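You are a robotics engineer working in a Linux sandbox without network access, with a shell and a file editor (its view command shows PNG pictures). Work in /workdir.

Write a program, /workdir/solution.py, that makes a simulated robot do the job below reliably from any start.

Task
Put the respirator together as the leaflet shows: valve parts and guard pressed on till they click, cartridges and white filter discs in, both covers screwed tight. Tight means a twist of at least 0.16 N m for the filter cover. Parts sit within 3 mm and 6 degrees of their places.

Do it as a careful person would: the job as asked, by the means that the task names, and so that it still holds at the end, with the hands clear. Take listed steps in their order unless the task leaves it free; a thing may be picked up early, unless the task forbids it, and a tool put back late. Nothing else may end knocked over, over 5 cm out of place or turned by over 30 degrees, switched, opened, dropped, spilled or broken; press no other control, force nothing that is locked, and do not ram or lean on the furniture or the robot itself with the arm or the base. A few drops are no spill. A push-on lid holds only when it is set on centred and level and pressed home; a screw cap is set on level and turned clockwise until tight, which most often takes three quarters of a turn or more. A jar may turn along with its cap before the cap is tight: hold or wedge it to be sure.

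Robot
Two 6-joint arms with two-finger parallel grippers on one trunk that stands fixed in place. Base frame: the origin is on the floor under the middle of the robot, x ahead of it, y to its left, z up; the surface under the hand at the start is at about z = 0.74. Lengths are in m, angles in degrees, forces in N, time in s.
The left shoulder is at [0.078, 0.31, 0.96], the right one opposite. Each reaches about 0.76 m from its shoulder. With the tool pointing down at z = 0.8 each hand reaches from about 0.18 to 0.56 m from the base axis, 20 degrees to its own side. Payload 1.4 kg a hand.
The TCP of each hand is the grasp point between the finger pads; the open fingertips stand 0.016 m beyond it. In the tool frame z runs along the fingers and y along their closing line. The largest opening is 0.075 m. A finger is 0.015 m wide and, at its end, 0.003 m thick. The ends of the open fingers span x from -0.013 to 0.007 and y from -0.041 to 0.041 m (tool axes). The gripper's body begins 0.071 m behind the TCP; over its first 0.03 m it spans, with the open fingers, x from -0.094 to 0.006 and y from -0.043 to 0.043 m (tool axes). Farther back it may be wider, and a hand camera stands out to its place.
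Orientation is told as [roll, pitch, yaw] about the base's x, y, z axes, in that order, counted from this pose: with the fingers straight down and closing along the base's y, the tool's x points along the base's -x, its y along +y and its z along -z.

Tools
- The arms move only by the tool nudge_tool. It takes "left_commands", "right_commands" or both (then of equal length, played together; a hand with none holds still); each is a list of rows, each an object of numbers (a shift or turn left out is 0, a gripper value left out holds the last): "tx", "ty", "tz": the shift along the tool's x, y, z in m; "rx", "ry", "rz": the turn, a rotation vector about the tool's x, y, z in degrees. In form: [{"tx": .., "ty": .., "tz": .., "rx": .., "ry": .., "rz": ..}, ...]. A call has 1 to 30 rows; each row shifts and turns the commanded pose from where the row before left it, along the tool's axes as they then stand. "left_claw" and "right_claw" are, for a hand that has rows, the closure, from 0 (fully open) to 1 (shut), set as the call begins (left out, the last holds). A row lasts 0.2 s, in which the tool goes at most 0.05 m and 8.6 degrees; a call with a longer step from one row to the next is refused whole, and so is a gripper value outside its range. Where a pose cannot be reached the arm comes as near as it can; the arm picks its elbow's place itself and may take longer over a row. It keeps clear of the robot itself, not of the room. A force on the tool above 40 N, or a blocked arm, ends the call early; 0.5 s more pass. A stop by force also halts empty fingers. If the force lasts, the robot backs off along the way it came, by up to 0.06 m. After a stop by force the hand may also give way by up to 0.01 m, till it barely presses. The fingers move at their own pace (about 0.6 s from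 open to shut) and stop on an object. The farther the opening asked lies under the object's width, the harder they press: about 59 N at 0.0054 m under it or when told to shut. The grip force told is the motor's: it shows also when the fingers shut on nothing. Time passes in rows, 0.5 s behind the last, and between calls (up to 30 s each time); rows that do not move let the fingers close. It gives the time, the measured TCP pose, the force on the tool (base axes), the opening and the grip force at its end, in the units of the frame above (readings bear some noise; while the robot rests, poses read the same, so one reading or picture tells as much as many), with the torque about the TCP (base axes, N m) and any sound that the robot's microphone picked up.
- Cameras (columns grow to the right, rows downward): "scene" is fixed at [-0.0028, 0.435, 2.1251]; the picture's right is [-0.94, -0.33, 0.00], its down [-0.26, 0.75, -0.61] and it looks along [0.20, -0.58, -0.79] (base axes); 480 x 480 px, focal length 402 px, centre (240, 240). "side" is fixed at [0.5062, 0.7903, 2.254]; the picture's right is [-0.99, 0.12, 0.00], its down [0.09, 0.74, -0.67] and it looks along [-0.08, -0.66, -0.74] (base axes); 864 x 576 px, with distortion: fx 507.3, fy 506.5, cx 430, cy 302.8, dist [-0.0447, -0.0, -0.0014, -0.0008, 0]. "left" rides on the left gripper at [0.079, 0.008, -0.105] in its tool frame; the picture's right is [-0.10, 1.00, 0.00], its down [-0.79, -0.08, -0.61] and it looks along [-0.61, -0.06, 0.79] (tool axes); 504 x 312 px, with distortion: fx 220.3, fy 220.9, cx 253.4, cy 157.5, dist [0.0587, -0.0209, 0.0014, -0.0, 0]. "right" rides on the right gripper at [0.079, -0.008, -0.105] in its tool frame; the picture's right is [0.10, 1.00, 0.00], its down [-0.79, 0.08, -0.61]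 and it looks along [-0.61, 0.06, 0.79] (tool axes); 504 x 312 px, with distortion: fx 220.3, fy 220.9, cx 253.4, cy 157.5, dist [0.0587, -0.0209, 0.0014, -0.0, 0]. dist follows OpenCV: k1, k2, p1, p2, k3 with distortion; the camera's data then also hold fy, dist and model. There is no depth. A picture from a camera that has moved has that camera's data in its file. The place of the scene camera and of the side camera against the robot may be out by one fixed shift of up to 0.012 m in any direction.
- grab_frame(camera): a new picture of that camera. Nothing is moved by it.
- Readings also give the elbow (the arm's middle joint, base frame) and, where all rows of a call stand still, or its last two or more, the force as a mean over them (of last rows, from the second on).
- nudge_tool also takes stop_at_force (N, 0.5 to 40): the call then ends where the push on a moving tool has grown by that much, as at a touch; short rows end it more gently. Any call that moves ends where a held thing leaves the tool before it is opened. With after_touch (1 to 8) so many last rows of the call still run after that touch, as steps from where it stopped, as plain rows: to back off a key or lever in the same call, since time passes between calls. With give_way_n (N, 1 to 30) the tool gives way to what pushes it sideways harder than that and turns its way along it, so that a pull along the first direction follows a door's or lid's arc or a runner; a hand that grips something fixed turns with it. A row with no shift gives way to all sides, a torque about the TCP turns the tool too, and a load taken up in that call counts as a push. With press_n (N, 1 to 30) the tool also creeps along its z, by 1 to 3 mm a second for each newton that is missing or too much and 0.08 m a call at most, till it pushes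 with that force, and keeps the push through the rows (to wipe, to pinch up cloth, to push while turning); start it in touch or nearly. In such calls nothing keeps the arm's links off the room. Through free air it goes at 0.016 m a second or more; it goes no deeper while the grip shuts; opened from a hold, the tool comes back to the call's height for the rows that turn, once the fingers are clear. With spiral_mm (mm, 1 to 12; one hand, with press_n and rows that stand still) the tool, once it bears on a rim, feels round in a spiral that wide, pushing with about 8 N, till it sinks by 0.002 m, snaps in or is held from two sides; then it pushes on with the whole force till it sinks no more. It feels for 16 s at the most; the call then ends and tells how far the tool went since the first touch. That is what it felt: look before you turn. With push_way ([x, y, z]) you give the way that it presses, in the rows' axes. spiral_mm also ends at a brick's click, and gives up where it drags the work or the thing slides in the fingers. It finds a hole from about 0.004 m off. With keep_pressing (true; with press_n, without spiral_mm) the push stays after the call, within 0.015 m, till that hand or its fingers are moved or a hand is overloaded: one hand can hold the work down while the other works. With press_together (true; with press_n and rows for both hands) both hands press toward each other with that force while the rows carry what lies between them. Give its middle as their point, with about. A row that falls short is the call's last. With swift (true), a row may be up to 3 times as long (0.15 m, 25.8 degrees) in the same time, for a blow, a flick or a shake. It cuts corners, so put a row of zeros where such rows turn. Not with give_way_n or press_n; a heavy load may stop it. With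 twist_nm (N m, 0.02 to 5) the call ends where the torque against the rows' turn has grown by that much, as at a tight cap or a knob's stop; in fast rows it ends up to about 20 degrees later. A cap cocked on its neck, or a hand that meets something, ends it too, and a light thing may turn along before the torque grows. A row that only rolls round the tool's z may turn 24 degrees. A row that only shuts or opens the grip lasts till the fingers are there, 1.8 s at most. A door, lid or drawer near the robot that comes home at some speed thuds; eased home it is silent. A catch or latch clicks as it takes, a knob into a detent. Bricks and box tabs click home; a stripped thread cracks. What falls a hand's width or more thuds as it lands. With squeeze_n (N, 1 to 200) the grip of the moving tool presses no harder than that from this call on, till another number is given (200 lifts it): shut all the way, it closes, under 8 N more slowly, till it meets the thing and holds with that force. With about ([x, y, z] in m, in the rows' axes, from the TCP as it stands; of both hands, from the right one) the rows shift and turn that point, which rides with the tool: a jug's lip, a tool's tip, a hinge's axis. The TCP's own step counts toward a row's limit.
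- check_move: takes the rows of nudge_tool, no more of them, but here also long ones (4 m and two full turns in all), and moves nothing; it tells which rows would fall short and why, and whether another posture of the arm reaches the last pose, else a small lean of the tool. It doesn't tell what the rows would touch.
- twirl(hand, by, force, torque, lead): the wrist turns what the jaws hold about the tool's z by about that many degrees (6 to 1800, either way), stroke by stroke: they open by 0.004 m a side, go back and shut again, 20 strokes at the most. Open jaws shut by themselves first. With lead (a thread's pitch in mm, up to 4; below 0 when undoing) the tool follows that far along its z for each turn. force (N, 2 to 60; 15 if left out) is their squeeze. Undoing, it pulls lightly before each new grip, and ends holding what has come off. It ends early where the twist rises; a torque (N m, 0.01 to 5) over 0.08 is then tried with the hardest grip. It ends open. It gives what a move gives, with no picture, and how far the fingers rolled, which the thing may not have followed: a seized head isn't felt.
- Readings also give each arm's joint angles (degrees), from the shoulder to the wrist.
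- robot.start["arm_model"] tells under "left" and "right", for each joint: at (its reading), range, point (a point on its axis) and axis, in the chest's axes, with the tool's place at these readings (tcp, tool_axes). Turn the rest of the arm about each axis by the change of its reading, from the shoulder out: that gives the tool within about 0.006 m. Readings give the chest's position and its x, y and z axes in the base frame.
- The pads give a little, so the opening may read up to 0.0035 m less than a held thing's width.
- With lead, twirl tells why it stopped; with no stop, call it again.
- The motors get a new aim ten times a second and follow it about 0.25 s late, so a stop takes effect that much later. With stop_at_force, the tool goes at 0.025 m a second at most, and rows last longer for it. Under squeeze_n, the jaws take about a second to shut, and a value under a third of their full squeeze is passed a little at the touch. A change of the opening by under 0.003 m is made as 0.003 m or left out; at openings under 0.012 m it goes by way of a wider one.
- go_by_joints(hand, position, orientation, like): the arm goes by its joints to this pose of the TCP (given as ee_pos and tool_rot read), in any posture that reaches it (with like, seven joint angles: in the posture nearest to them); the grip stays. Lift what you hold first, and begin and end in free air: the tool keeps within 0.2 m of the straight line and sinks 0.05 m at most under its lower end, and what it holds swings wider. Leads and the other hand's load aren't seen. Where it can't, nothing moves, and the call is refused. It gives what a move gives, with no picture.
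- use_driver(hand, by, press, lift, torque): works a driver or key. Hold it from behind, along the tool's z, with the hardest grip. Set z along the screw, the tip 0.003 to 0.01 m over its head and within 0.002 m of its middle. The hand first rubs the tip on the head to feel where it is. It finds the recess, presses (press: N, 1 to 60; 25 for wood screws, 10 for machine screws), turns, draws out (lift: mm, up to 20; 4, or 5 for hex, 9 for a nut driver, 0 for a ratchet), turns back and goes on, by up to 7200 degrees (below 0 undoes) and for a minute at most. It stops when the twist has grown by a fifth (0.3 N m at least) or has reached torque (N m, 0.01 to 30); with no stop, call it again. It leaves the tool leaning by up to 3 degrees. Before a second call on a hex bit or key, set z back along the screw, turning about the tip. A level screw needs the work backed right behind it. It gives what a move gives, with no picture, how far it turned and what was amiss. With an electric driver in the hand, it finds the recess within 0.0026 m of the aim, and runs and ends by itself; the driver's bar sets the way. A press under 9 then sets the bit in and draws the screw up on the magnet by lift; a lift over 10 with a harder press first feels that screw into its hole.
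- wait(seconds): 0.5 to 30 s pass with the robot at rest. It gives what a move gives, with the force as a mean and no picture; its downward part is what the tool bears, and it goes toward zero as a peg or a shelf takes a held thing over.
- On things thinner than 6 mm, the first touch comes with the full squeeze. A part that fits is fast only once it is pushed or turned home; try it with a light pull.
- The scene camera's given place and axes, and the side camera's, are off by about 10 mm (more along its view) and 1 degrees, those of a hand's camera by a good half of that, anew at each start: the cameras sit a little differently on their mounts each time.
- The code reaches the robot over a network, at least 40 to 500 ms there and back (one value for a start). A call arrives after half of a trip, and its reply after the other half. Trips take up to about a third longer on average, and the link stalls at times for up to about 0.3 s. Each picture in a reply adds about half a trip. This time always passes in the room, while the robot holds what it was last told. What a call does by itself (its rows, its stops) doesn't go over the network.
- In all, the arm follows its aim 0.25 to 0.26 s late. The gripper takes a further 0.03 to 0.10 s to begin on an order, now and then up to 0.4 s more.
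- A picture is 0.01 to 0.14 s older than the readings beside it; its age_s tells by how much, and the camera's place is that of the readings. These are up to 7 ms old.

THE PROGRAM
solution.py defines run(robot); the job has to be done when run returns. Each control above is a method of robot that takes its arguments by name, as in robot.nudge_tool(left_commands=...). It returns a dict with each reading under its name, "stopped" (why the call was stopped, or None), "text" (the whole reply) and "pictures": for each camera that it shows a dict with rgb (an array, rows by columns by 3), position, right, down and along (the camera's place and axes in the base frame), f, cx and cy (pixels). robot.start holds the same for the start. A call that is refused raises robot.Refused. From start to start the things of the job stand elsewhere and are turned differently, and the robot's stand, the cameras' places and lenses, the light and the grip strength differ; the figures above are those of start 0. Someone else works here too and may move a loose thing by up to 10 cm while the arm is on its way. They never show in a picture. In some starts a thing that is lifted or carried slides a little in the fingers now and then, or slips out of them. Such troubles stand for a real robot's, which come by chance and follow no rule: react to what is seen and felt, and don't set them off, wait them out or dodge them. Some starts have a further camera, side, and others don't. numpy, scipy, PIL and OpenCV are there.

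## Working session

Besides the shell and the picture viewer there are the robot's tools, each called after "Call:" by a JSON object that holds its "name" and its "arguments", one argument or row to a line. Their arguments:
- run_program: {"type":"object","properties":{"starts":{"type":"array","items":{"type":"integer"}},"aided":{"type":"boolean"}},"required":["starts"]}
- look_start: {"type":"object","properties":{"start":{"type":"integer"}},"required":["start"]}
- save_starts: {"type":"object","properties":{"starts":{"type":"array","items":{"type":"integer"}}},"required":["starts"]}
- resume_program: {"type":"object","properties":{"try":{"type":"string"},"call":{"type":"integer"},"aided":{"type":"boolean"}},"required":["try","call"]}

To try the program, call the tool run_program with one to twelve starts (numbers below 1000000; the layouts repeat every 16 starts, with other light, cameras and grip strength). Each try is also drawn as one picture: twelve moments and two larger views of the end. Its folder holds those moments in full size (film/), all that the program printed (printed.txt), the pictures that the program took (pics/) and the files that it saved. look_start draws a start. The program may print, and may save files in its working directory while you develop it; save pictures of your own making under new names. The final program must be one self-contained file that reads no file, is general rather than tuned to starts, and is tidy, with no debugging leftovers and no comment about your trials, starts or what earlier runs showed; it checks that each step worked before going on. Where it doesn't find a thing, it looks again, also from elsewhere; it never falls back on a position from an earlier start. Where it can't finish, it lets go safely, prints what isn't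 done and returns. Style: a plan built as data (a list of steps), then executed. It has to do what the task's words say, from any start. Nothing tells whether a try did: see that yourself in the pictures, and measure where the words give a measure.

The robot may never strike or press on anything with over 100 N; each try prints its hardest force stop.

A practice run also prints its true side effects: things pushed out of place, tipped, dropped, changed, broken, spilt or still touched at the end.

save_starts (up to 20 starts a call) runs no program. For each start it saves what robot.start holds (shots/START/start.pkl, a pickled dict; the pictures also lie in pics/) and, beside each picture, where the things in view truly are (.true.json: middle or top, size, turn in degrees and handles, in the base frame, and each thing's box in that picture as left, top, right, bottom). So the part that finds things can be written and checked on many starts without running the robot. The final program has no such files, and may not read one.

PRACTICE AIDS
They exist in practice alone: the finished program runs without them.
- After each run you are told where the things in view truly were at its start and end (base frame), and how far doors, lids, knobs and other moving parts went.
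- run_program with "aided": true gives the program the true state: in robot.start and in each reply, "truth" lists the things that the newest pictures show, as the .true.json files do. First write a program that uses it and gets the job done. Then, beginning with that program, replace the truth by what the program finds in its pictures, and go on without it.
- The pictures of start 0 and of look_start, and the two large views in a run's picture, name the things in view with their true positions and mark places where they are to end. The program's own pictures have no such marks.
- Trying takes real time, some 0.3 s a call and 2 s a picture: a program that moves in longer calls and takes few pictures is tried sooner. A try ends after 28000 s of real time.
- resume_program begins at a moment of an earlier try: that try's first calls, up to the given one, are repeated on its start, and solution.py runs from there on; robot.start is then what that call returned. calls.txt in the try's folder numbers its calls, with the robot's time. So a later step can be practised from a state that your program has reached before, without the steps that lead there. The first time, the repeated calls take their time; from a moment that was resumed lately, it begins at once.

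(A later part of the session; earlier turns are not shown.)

```bash
cd /workdir; cat src/g_scene.py src/h_plan.py
```

```text
# ---------------------------------------------------------------- keeping track of the scene

INVENTORY = ("facepiece", "cover", "cover", "cartridge", "cartridge", "white", "white",
             "blue", "blue", "orange", "guard", "seat")
# Places to look from: x, y toward the hand's own side, z, heading toward that side and lean in degrees.
LOOKOUTS = ((0.24, 0.30, 0.94, 0, 0), (0.24, 0.10, 0.95, 0, 0), (0.36, 0.05, 0.95, -15, 6),
            (0.46, 0.10, 0.94, -10, 20), (0.50, 0.32, 0.93, 0, 20), (0.37, 0.31, 0.94, 12, 8))
PARK = (0.24, 0.42, 0.98, 0, 0)


def lookout(hand, x, y, z, heading, lean):
    return Pose([x, y * SIDE[hand], z], tool_axes(heading * DEG * SIDE[hand], lean * DEG))


def cells(points):
    """The map cells under these points."""
    i, j = np.rint((points[..., :2] - GRID[0, 0]) / CELL).astype(int).T
    return np.clip(i, 0, len(GRID_X) - 1), np.clip(j, 0, len(GRID_Y) - 1)


class Scene:
    """The robot with its two arms, and what it knows of the things before it."""

    def __init__(self, robot):
        self.robot, self.reply = robot, robot.start
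        self.clicks = self.pops = 0     # how often a push fit was heard to go home, and to come undone
        self.belief = Belief()
        self.arms = {hand: Arm(self, hand) for hand in HANDS}
        self.parts = [Part(self.belief, kind) for kind in INVENTORY]
        self.face = self.parts[0]
        self.board = self.ground = self.view = self.face_stood = None

    def call(self, name, **arguments):
        self.reply = getattr(self.robot, name)(**arguments)
        heard = str(self.reply.get("heard"))
        self.clicks, self.pops = self.clicks + ("snap" in heard or "click" in heard), self.pops + ("pop" in heard)
        for hand, arm in self.arms.items():
            arm.tool.moved_to(inverse(hand, read_pose(self.reply, hand))[0])
            arm.tool.opening = arm.reading("gripper_width")
        return self.reply

    @property
    def covers(self):
        """The covers that are on the facepiece."""
        return [part for part in self.parts if part.kind == "cover" and part.site]

    def fitted(self, site):
        """The parts at a site, from the lowest up."""
        return sorted((part for part in self.parts if part.site == site), key=lambda part: part.local.t[2] + HEIGHT[part.kind])

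    def look(self, arm, search=False):
        """Takes a picture and measures the parts in it; with search, it also seeks those that are missing.
        Tells for each part whether it showed, or None if it was out of sight."""
        self.call("wait", seconds=0.5)
        picture = self.robot.grab_frame(camera=arm.hand)["pictures"][arm.hand]
        view = self.view = View(arm.tool, picture, [each.tool for each in self.arms.values()])
        view.mask_hands()
        if search and not arm.held and arm.tool.opening > 0.025:
            view.measure_fingers()
        from_above = view.eye.t[2] > BOARD_Z + HEIGHT["facepiece"] + 0.01
        parts = [part for part in (self.belief.parts if from_above else self.covers) if not part.firm]
        shown = dict.fromkeys(self.parts) | self.match(view, sorted(parts, key=lambda part: part.site is None))
        if [shown[cover] for cover in self.covers] == [True, True]:
            shown[self.face] = True
        for part in self.belief.parts:
            if shown[part]:
                part.seen, part.missed = part.seen + 1, 0
            elif shown[part] is False:
                part.missed += 1
        if search:
            self.search(view, shown)
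        return shown

    def match(self, view, parts):
        """Measures these parts in a view. While the camera's place among them is in doubt, a false first match
        would spoil the rest: then each is tried as the first, and the outcome in which most show is kept."""
        before, outcomes = self.belief.snapshot(), []
        in_doubt = len(parts) > 1 and min(np.trace(part.spread(view.camera)[:3, :3]) for part in parts) > (8 * MM) ** 2
        for first in range(len(parts) if in_doubt else 1):
            self.belief.restore(before)
            shown = {}
            for part in (parts[first:] + parts[:first]) * 2:
                shown[part] = shown.get(part) or view.measure(part)
                if first and not shown[parts[first]]:
                    break
            else:
                lead = list(shown.values()).count(True) - list(shown.values()).count(False)
                if not in_doubt or False not in shown.values() or lead > 2:
                    return shown
                outcomes.append((lead, shown, self.belief.snapshot()))
        lead, shown, after = max(outcomes, key=lambda outcome: outcome[0])
        self.belief.restore(after if lead > 0 else before)
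        return shown if lead > 0 else {part: seen and None for part, seen in shown.items()}

    def search(self, view, shown):
        overhead = Overhead(view)
        for kind in dict.fromkeys(INVENTORY):
            wanted = [part for part in self.parts if part.kind == kind and part.parent is None
                      and not shown[part] and (part.missed or part.seen < 2)]
            if not wanted or kind == "guard" and (self.face.missed or not self.face.seen):
                continue    # the facepiece's port looks like the guard
            places = overhead.facepiece_places(self.tops()) if kind == "facepiece" else overhead.places(kind)
            for pose in places:
                part = min(wanted, key=lambda part: norm(part.pose.t - pose.t) if part.seen else 0.15, default=None)
                if part and self.try_at(view, part, pose, shown):
                    shown[part] = True
                    wanted.remove(part)
            for part in wanted:
                if part.missed > min(part.seen, 2):
                    part.seen = 0

    def tops(self):
        """What shows at each site of the facepiece, and at what height."""
        tops = {"port": ("port", PORT_AT[2] * MM)} | dict.fromkeys(CUPS, ("cup", CUP_AT[0][2] * MM))
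        for site in SITES:
            for part in self.fitted(site):
                if part.kind != "blue":
                    tops[site] = (part.kind, part.local.t[2])
        return tops

    def crowded(self, part, shown):
        """Whether another part stands where this one is thought to be."""
        for other in self.belief.parts:
            if other is not part and other.parent is None and not other.missed:
                room = 0.75 * (RADIUS[part.kind] + RADIUS[other.kind])
                if other.kind == part.kind and not shown[other]:
                    room += 0.04
                if norm((other.pose.t - part.pose.t)[:2]) < room:
                    return True
        return False

    def try_at(self, view, part, pose, shown):
        """Takes it that the part stands about at this pose if the picture bears that out."""
        before = self.belief.snapshot()
        part.seen, part.missed = 1, 0
        if part is self.face:
            part.restart(pose, doubt((40, 40, 0.4), (0.3, 0.3, 15)))
            found = (all(view.measure(cover, doubt(4, 2), 0.7) for cover in self.covers)
                     and view.measure(part, doubt(4, (2, 2, 4)), 0.55 if self.covers else 0.7))
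        else:
            top, found = Pose(UP * HEIGHT[part.kind]), False
            view.found.pop(part, None)
            for tilt in [(0, 0), *(10 * DEG * COMPASS[::2])]:
                part.restart(pose @ top @ Pose(R=rot([*tilt, 0])) @ top.inv(), doubt((40, 40, 5), (9, 9, 20)))
                found = (not self.crowded(part, shown) and view.measure(part, doubt(4, (8, 8, 20)), 0.84)
                         and not self.crowded(part, shown))
                if found or not any(tilt) and not 0.4 < np.mean(view.found.get(part, 0)) < 0.84:
                    break
        if not found:
            self.belief.restore(before)
        return found

    def level(self, part, z, surely=True):
        """Takes in that a part stands upright at this height; unless surely, only if the pictures agree."""
        upright = Pose([*part.pose.t[:2], z], turn_onto(part.pose.R[:, 2], UP) @ part.pose.R)
        rows = np.diag(1 / doubt(0.6, 0.4))[2:5]
        miss, spread = rows @ upright.step_to(part.pose), rows @ part.spread() @ rows.T
        if surely or (np.trace(spread) > 3 and miss @ np.linalg.solve(spread + 25 * np.eye(3), miss) < 12):
            self.belief.observe(part, None, upright, rows)

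    def settle(self):
        """Parts that lie wholly on the board or the table are level with it."""
        for part in self.belief.parts:
            under = self.ground[np.linalg.norm(GRID - part.pose.t[:2], axis=2) < RADIUS[part.kind] + 0.006]
            if part.parent is None and len(under) and np.ptp(under) < MM:
                self.level(part, under[0], surely=False)

    def park(self, arm):
        arm.travel(lookout(arm.hand, *PARK))

    def survey(self, parts, least=0):
        """Looks from one place after another, at least so many times, until these parts are well known."""
        views = []
        for x_off, y_off, z_off in ((0, 0, 0), (0.03, 0.07, -0.02), (-0.02, -0.05, -0.02)):
            spots = [(arm, lookout(hand, *spot).shifted([x_off, y_off * SIDE[hand], z_off]))
                     for hand, arm in self.arms.items() for spot in LOOKOUTS]
            if self.board:
                spots.sort(key=lambda spot: min((norm(spot[1].t + [0.08, 0, 0] - part.pose.t) for part in parts), default=0))
            for arm, pose in spots:
                if len(views) >= least and all(part.seen > 1 and not part.missed for part in parts):
                    return views
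                self.park(self.arms[OTHER[arm.hand]])
                arm.travel(pose, opening=None if arm.held else FULL_OPENING * (pose.t[0] < 0.3))
                self.look(arm, search=True)
                views.append(self.view)
        lost = [NAMES[part.kind] for part in parts if not part.seen]
        if lost:
            raise Trouble("cannot find the " + " or the ".join(lost))
        return views

    def terrain(self, without=()):
        """A height map of all that lies about."""
        heights = self.ground.copy()
        for part in self.belief.parts:
            if part not in without and part.parent not in without:
                near = np.linalg.norm(GRID - part.middle[:2], axis=2) < RADIUS[part.kind] + 0.01
                eye = part.pose.t + 20 * UP
                rays = np.insert(GRID[near] - eye[:2], 2, -20, axis=1)
                for lathe in SHAPES[part.kind]:
                    far = lathe.hit(part.pose.inv()(eye), rays @ part.pose.R)[0]
                    heights[near] = np.maximum(heights[near], eye[2] - 20 * far)
        for rim in self.face.pose(np.array(CUP_AT) * MM) if self.face not in without else ():
            cup = np.linalg.norm(GRID - rim[:2], axis=2) < 31.5 * MM
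            heights[cup] = np.maximum(heights[cup], rim[2])
        return heights

# ---------------------------------------------------------------- choosing grips and places

TIP = np.array([-1, 0, 10]) * MM    # the point between the pads that takes hold
FINGERTIPS = np.array([[5, 0, 15], [-7.5, 0, 14]]) * MM
# In mm: the width gripped, the gap beside each open finger, the heights of the fingertips and of the
# top over the foot. In degrees: the hand's lean, best and steepest for fitting. The squeeze in N.
# In mm over the board: the height of the foot clear of its site, where it enters the fit and where it sits;
# and how much higher it may seem to rest.
Handling = namedtuple("Handling", "width gap low top lean steepest squeeze above entry seated leeway", defaults=(0,) * 4)
HANDLING = {"facepiece": Handling(62, 6.5, 59, 97, 10, 45, 60),
            "seat": Handling(30, 8, 7, 22, 12, 22, 45, 61, 56.6, 52, 4),
            "orange": Handling(13, 7, 3, 12, 12, 25, 4, 78, 74, 67, 3),
            "guard": Handling(39, 8, 18, 33, 12, 22, 45, 75, 57, 50, 4),
            "blue": Handling(13, 7, 3, 12, 18, 28, 4, 70, 64, 54, 3.5),
            "cartridge": Handling(57, 7, 17, 26, 8, 20, 30, 83, 78, 66, 3),
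            "white": Handling(56, 7, -1.5, 3, 10, 20, 6, 98, 93.5, 93.5, 2),
            "cover": Handling(69, 3, 12, 33, 8, 20, 30, 102, 78.7, 75.5, 1.9)}
TURNING = Handling(69, 3, 15, 33, 0, 10, 7)     # a cover that is being screwed on
Grip = namedtuple("Grip", "cost arm part site how heading lean")
Strokes = namedtuple("Strokes", "score arm lean first last holder fork")
TURNING_Z, FORK_Z = 92 * MM, 91 * MM    # heights of the TIP over the board
STROKE_STEP, STROKE_STEPS = 6 * DEG, 27


def hand_cloud(hand, opening):
    """Points all over a hand, with some air round its body."""
    lumps = hand_hulls(hand, opening)
    padded = [lump + 6 * MM * np.sign(lump - lump.mean(0)) for lump in lumps[4:]]
    return np.vstack([filled(lump, 4) for lump in lumps[:4] + padded])


class Room:
    """Tells how near a hand comes to what lies about."""

    def __init__(self, heights):
        self.layers = np.array([cv2.dilate(heights, cv2.getStructuringElement(cv2.MORPH_ELLIPSE, (size, size)))
                                for size in (3, 5, 7, 11)])

    def cost(self, points):
        i, j = cells(points)
        return (np.inf, 4, 1.5, 0.5, 0)[(self.layers[:, i, j] < points[:, 2]).all(1).sum()]

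    def hides(self, point, eye):
        points = np.linspace(point, eye, 40)[5:]
        return (self.layers[1][cells(points)] > points[:, 2]).any()


def grip_pose(grip, up=0.0):
    """The hand's pose for a grip, or so many mm short of it."""
    axes, pose = tool_axes(grip.heading, grip.lean * DEG), grip.part.pose
    dip = -((FINGERTIPS - TIP) @ axes.T)[:, 2].min()
    foot = Pose(pose(SITES.get(grip.site, 0 * UP)), turn_onto(UP, pose.R[:, 2]))
    along = min(up, grip.how.top - grip.how.low + 6)
    return (foot @ Pose(UP * ((grip.how.low + along) * MM + dip) - axes @ TIP, axes)).shifted(UP * (up - along) * MM)


def short_of(grip, up):
    """The pose, so many mm clear of the part, from which shoulder and wrist bring the hand down to a grip."""
    return grip.arm.over(grip_pose(grip), TIP, grip_pose(grip, grip.how.top - grip.how.low + up)(TIP))


def holding(arm, in_hand, point, turn=0.0, tilt=0.0):
    """The hand's pose that has a held part upright with its foot at a point; the hand heads straight out
    from its arm but for 'turn'. With tilt, hand and part lean so much less."""
    axis = in_hand.R[:, 2]
    axes = tool_axes(arm.bearing(point) + turn, np.arctan2(-axis[0], -axis[2]))
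    axes = turn_onto(axes @ axis, UP) @ axes
    axes = rot(axes[:, 1] * tilt) @ axes
    return Pose(point - axes @ in_hand.t, axes)


def grips(scene, part, site=None, how=None):
    """All ways to take a part, or the facepiece by one of its sites. Squeezed along its length or width,
    the facepiece would give and spring the valve parts, so it is only gripped across a diagonal."""
    how = how or HANDLING[part.kind]
    room = Room(scene.terrain(without=() if site else (part,)))
    found = []
    for arm in scene.arms.values():
        cloud = hand_cloud(arm.hand, (how.width + 2 * how.gap) * MM)
        centre = part.pose(SITES.get(site, 0 * UP))
        turns = np.arange(-100, 101, 10)
        if site:
            diagonals = (np.arctan2(*part.pose.R[1::-1, 0]) - arm.bearing(centre)) / DEG % 90 + np.arange(-225, 136, 90)
            turns = [turn + aside for turn, aside in product(diagonals, (-9, 0, 9)) if abs(turn + aside) < 110]
        for turn, more in product(turns, range(-30, 51, 4)) if arm.distance(centre) < 0.72 else ():
            grip = Grip(0, arm, part, site, how, arm.bearing(centre) + turn * DEG, how.lean + more + 2)
            if not -18 < grip.lean < 62:
                continue
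            poses = grip_pose(grip), grip_pose(grip, how.top - how.low + 6)
            slack = min(map(arm.slack, poses))
            if slack > 2:
                near = max(room.cost(pose(cloud) + UP * max(1.5 - how.low, 0) * MM) for pose in poses)
                hidden = not site and room.hides(part.middle, poses[1](arm.tool.camera.local.t))
                failed = sum(hand == arm.hand and abs(heading - grip.heading) < 25 * DEG and abs(lean - grip.lean) < 10
                             for hand, heading, lean in part.fumbled)
                cost = (abs(grip.lean - how.lean) / 8 + abs(turn) / 60 + near + 25 * hidden + max(5 - slack, 0) / 3
                        + 3 * failed)
                found += [grip._replace(cost=cost)] * bool(np.isfinite(near))
    return sorted(found, key=lambda grip: grip.cost)


def way_is_clear(grip):
    """Whether the robot's own body is out of the way to a grip."""
    return grip.arm.clears_body(short_of(grip, 35), short_of(grip, 8), grip_pose(grip))


def serves(scene, arm, in_hand, how, site):
    """By how many degrees an arm reaches a site with a part held so."""
    return min(arm.slack(holding(arm, in_hand, scene.face.pose(SITES[site] + UP * z * MM)))
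               for z in (how.seated, how.above + 8))


def choose_grip(scene, parts, sites):
    """The best grip on one of these parts; if possible, one that serves to fit it at one of the sites."""
    options = []
    for part in parts:
        slacks = {}
        for grip in grips(scene, part):
            options.append(grip._replace(cost=grip.cost + 20))
            for site in sites if 0 <= grip.lean <= grip.how.steepest else ():
                key = grip.arm, grip.lean, site
                if key not in slacks:
                    slacks[key] = serves(scene, grip.arm, grip_pose(grip).inv() @ part.pose, grip.how, site)
                if slacks[key] > 2:
                    stretch = grip.arm.distance(scene.face.pose(SITES[site]))
                    options.append(grip._replace(cost=grip.cost + 15 * stretch + max(5 - slacks[key], 0) / 2))
    for grip in sorted(options, key=lambda grip: grip.cost)[:60]:
        if way_is_clear(grip):
            return grip
    raise Trouble("no way to take the " + NAMES[parts[0].kind])


def distance_map(blocked):
    return cv2.distanceTransform(np.uint8(~blocked), cv2.DIST_L2, 5) * CELL


def choose_rest(scene, arm, taker):
    """Where on the board a hand can put its part down for 'taker' to have it within easy reach: the arguments
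    of holding()."""
    part, heights = arm.held, scene.terrain(without=(arm.held,))
    places = GRID[::5, ::5].reshape(-1, 2)
    flat = distance_map(np.abs(scene.ground - BOARD_Z) > MM)[cells(places)] - RADIUS[part.kind]
    free = distance_map(heights > STAND_Z + MM)[cells(places)] - RADIUS[part.kind]
    costs = (np.abs(taker.distance(places) - 0.36) + 0.1 * np.linalg.norm(places - part.pose.t[:2], axis=1)
             + 2 * np.maximum(0.05 - free, 0) + np.maximum(0.33 - places[:, 0], 0))
    good = (flat > 0.008) & (free > 0.015)
    room, cloud = Room(heights), hand_cloud(arm.hand, arm.release)
    for tilt in np.array([0, 10, 20, 30]) * DEG:
        for place, turn in product(places[good][np.argsort(costs[good])[:150]], np.array([0, 35, -35]) * DEG):
            point = np.r_[place, BOARD_Z + RADIUS[part.kind] * np.sin(tilt)]
            pose = holding(arm, part.local, point, turn, tilt)
            if arm.slack(pose) > 3 and room.cost(pose(cloud) + 4 * MM * UP) == 0 and arm.clears_body(pose):
                return point, turn, tilt
    raise Trouble("no place to put the " + NAMES[part.kind])


def strain(scene, places, turn, sites):
    """How far the arms have to stretch for these sites with the facepiece at each of these places."""
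    left, right = ([arm.distance(places + (turn @ SITES[site])[:2]) for site in sites] for arm in scene.arms.values())
    if sites == PORT:
        return np.minimum(left[0], right[0]) - 0.035
    askew = (turn @ rot(-6 * DEG * UP))[0, 0] ** 2      # the cups should stand side by side, one for each hand
    return np.minimum(np.maximum(left[0], right[1]), np.maximum(left[1], right[0])) + 0.14 * askew


def choose_shift(scene, sites, limit):
    """A grip on the facepiece and a better pose for it, unless the strain for these sites is under the limit."""
    face = scene.face
    now = strain(scene, face.pose.t[:2], face.pose.R, sites)
    if now < limit:
        return None
    heights = scene.terrain(without=(face,))
    places = GRID[::3, ::3][scene.ground[::3, ::3] == np.float32(BOARD_Z)]
    edge = distance_map(scene.ground < BOARD_Z - MM)
    fixed, loose = distance_map(scene.ground > BOARD_Z + MM), distance_map(heights > scene.ground + MM)
    goals = []
    for angle in np.arange(-170, 181, 10) * DEG:
        turn, free = turn_onto(face.pose.R[:, 2], UP) @ face.pose.R @ rot(UP * angle), np.inf
        for centre, radius, foot in FOOTPRINT:
            under = cells(places + (turn @ centre)[:2] * MM)
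            free = np.minimum(free, loose[under] - radius * MM - 0.018)
            if foot:
                free = np.minimum(free, np.minimum(fixed[under] - 0.008, edge[under] + 0.004) - radius * MM)
        stretch = strain(scene, places, turn, sites)
        costs = (np.maximum(stretch, 0.435) + 0.5 * np.maximum(0.015 - free, 0) + 0.008 * abs(angle)
                 + 0.02 * np.linalg.norm(places - face.pose.t[:2], axis=1) + np.maximum(0.37 - places[:, 0], 0))
        costs[(free < 0) | (stretch > now - 0.012)] = np.inf
        goals += [(costs[i], Pose([*places[i], BOARD_Z], turn)) for i in np.argsort(costs)[:1] if np.isfinite(costs[i])]
    covered = [cover.site for cover in scene.covers]
    how = HANDLING["facepiece"]._replace(width=69, gap=3, low=85, top=108) if len(covered) == 2 else HANDLING["facepiece"]
    ways = [grip for site in CUPS if goals and (len(covered) == 2 or site not in covered)
            for grip in grips(scene, face, site, how)]
    room, options = Room(heights), []
    for (cost, goal), grip in product(sorted(goals, key=lambda goal: goal[0])[:14], sorted(ways, key=lambda way: way.cost)[:150]):
        pose = goal @ face.pose.inv() @ grip_pose(grip)
        if grip.arm.slack(pose) > 4 and room.cost(pose(hand_cloud(grip.arm.hand, FULL_OPENING))) == 0:
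            options.append((grip._replace(cost=cost + 0.002 * grip.cost), goal, pose))
    for grip, goal, pose in sorted(options, key=lambda option: option[0].cost)[:40]:
        if way_is_clear(grip) and grip.arm.clears_body(pose):
            return grip, goal
    return None


def at_site(scene, site, z, heading, lean):
    """The hand's pose with its TIP on the axis of a site."""
    axes = tool_axes(heading, lean * DEG)
    return Pose(scene.face.pose(SITES[site] + UP * z) - axes @ TIP, axes)


def fork_pose(scene, site, heading, lean, back=0.0):
    """The pose of a hand whose open fingers fork round the cover at a site, or so many mm short of it."""
    way = rot(UP * heading) @ [-1, 0, 0.3]
    return at_site(scene, site, FORK_Z, heading, lean).shifted(way * (8 + back) * MM)


def choose_strokes(scene, site):
    """How one hand turns the cover at a site while the other's open fingers fork round the other cover."""
    far = CUPS[1 - CUPS.index(site)]
    centre = scene.face.pose(SITES[site])
    along = centre - scene.face.pose(SITES[far])
    hand = "left" if along[1] > 0 else "right"
    arm, holder = scene.arms[hand], scene.arms[OTHER[hand]]
    cloud, fork_cloud = (hand_cloud(each.hand, FULL_OPENING) for each in (arm, holder))
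    room, options = Room(scene.terrain(without=(scene.face,))), []
    headings = arm.bearing(centre) + np.arange(17, -18, -1) * STROKE_STEP
    turning = {lean: [[at_site(scene, site, TURNING_Z + up * MM, heading, lean) for up in (0, 28)] for heading in headings]
               for lean in (0, 4, 8, 12)}
    reached = {lean: [min(map(arm.slack, poses)) > 2 and room.cost(poses[0](cloud)) == 0 for poses in turning[lean]]
               for lean in turning}
    for fork_lean, aside in product((76, 70, 64, 58), (0, 15, -15, 30, -30, 45, -45)):
        fork_heading = np.arctan2(along[1], along[0]) + aside * DEG
        path = [fork_pose(scene, far, fork_heading, fork_lean, back) for back in (0, 30, 60)]
        if min(map(holder.slack, path)) < 3 or max(room.cost(pose(fork_cloud)) for pose in path) > 0:
            continue
        tree = cKDTree(path[0](fork_cloud))
        for lean in turning:
            free = [ok and tree.query(np.vstack([pose(cloud) for pose in poses]), distance_upper_bound=0.014)[0].min() > 0.014
                    for ok, poses in zip(reached[lean], turning[lean])]
            for first, count in product(range(len(free)), range(5, STROKE_STEPS + 1)):
                if sum(free[first:first + count + 1]) > count:
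                    ends = headings[first], headings[first + count]
                    score = 6 * count - 2 * lean - 0.7 * abs(aside) - 0.1 * abs(np.mean(ends) - headings.mean()) / DEG
                    options.append(Strokes(score, arm, lean, *ends, holder, (far, fork_heading, fork_lean)))
    return max(options, key=lambda strokes: strokes.score, default=None)
```

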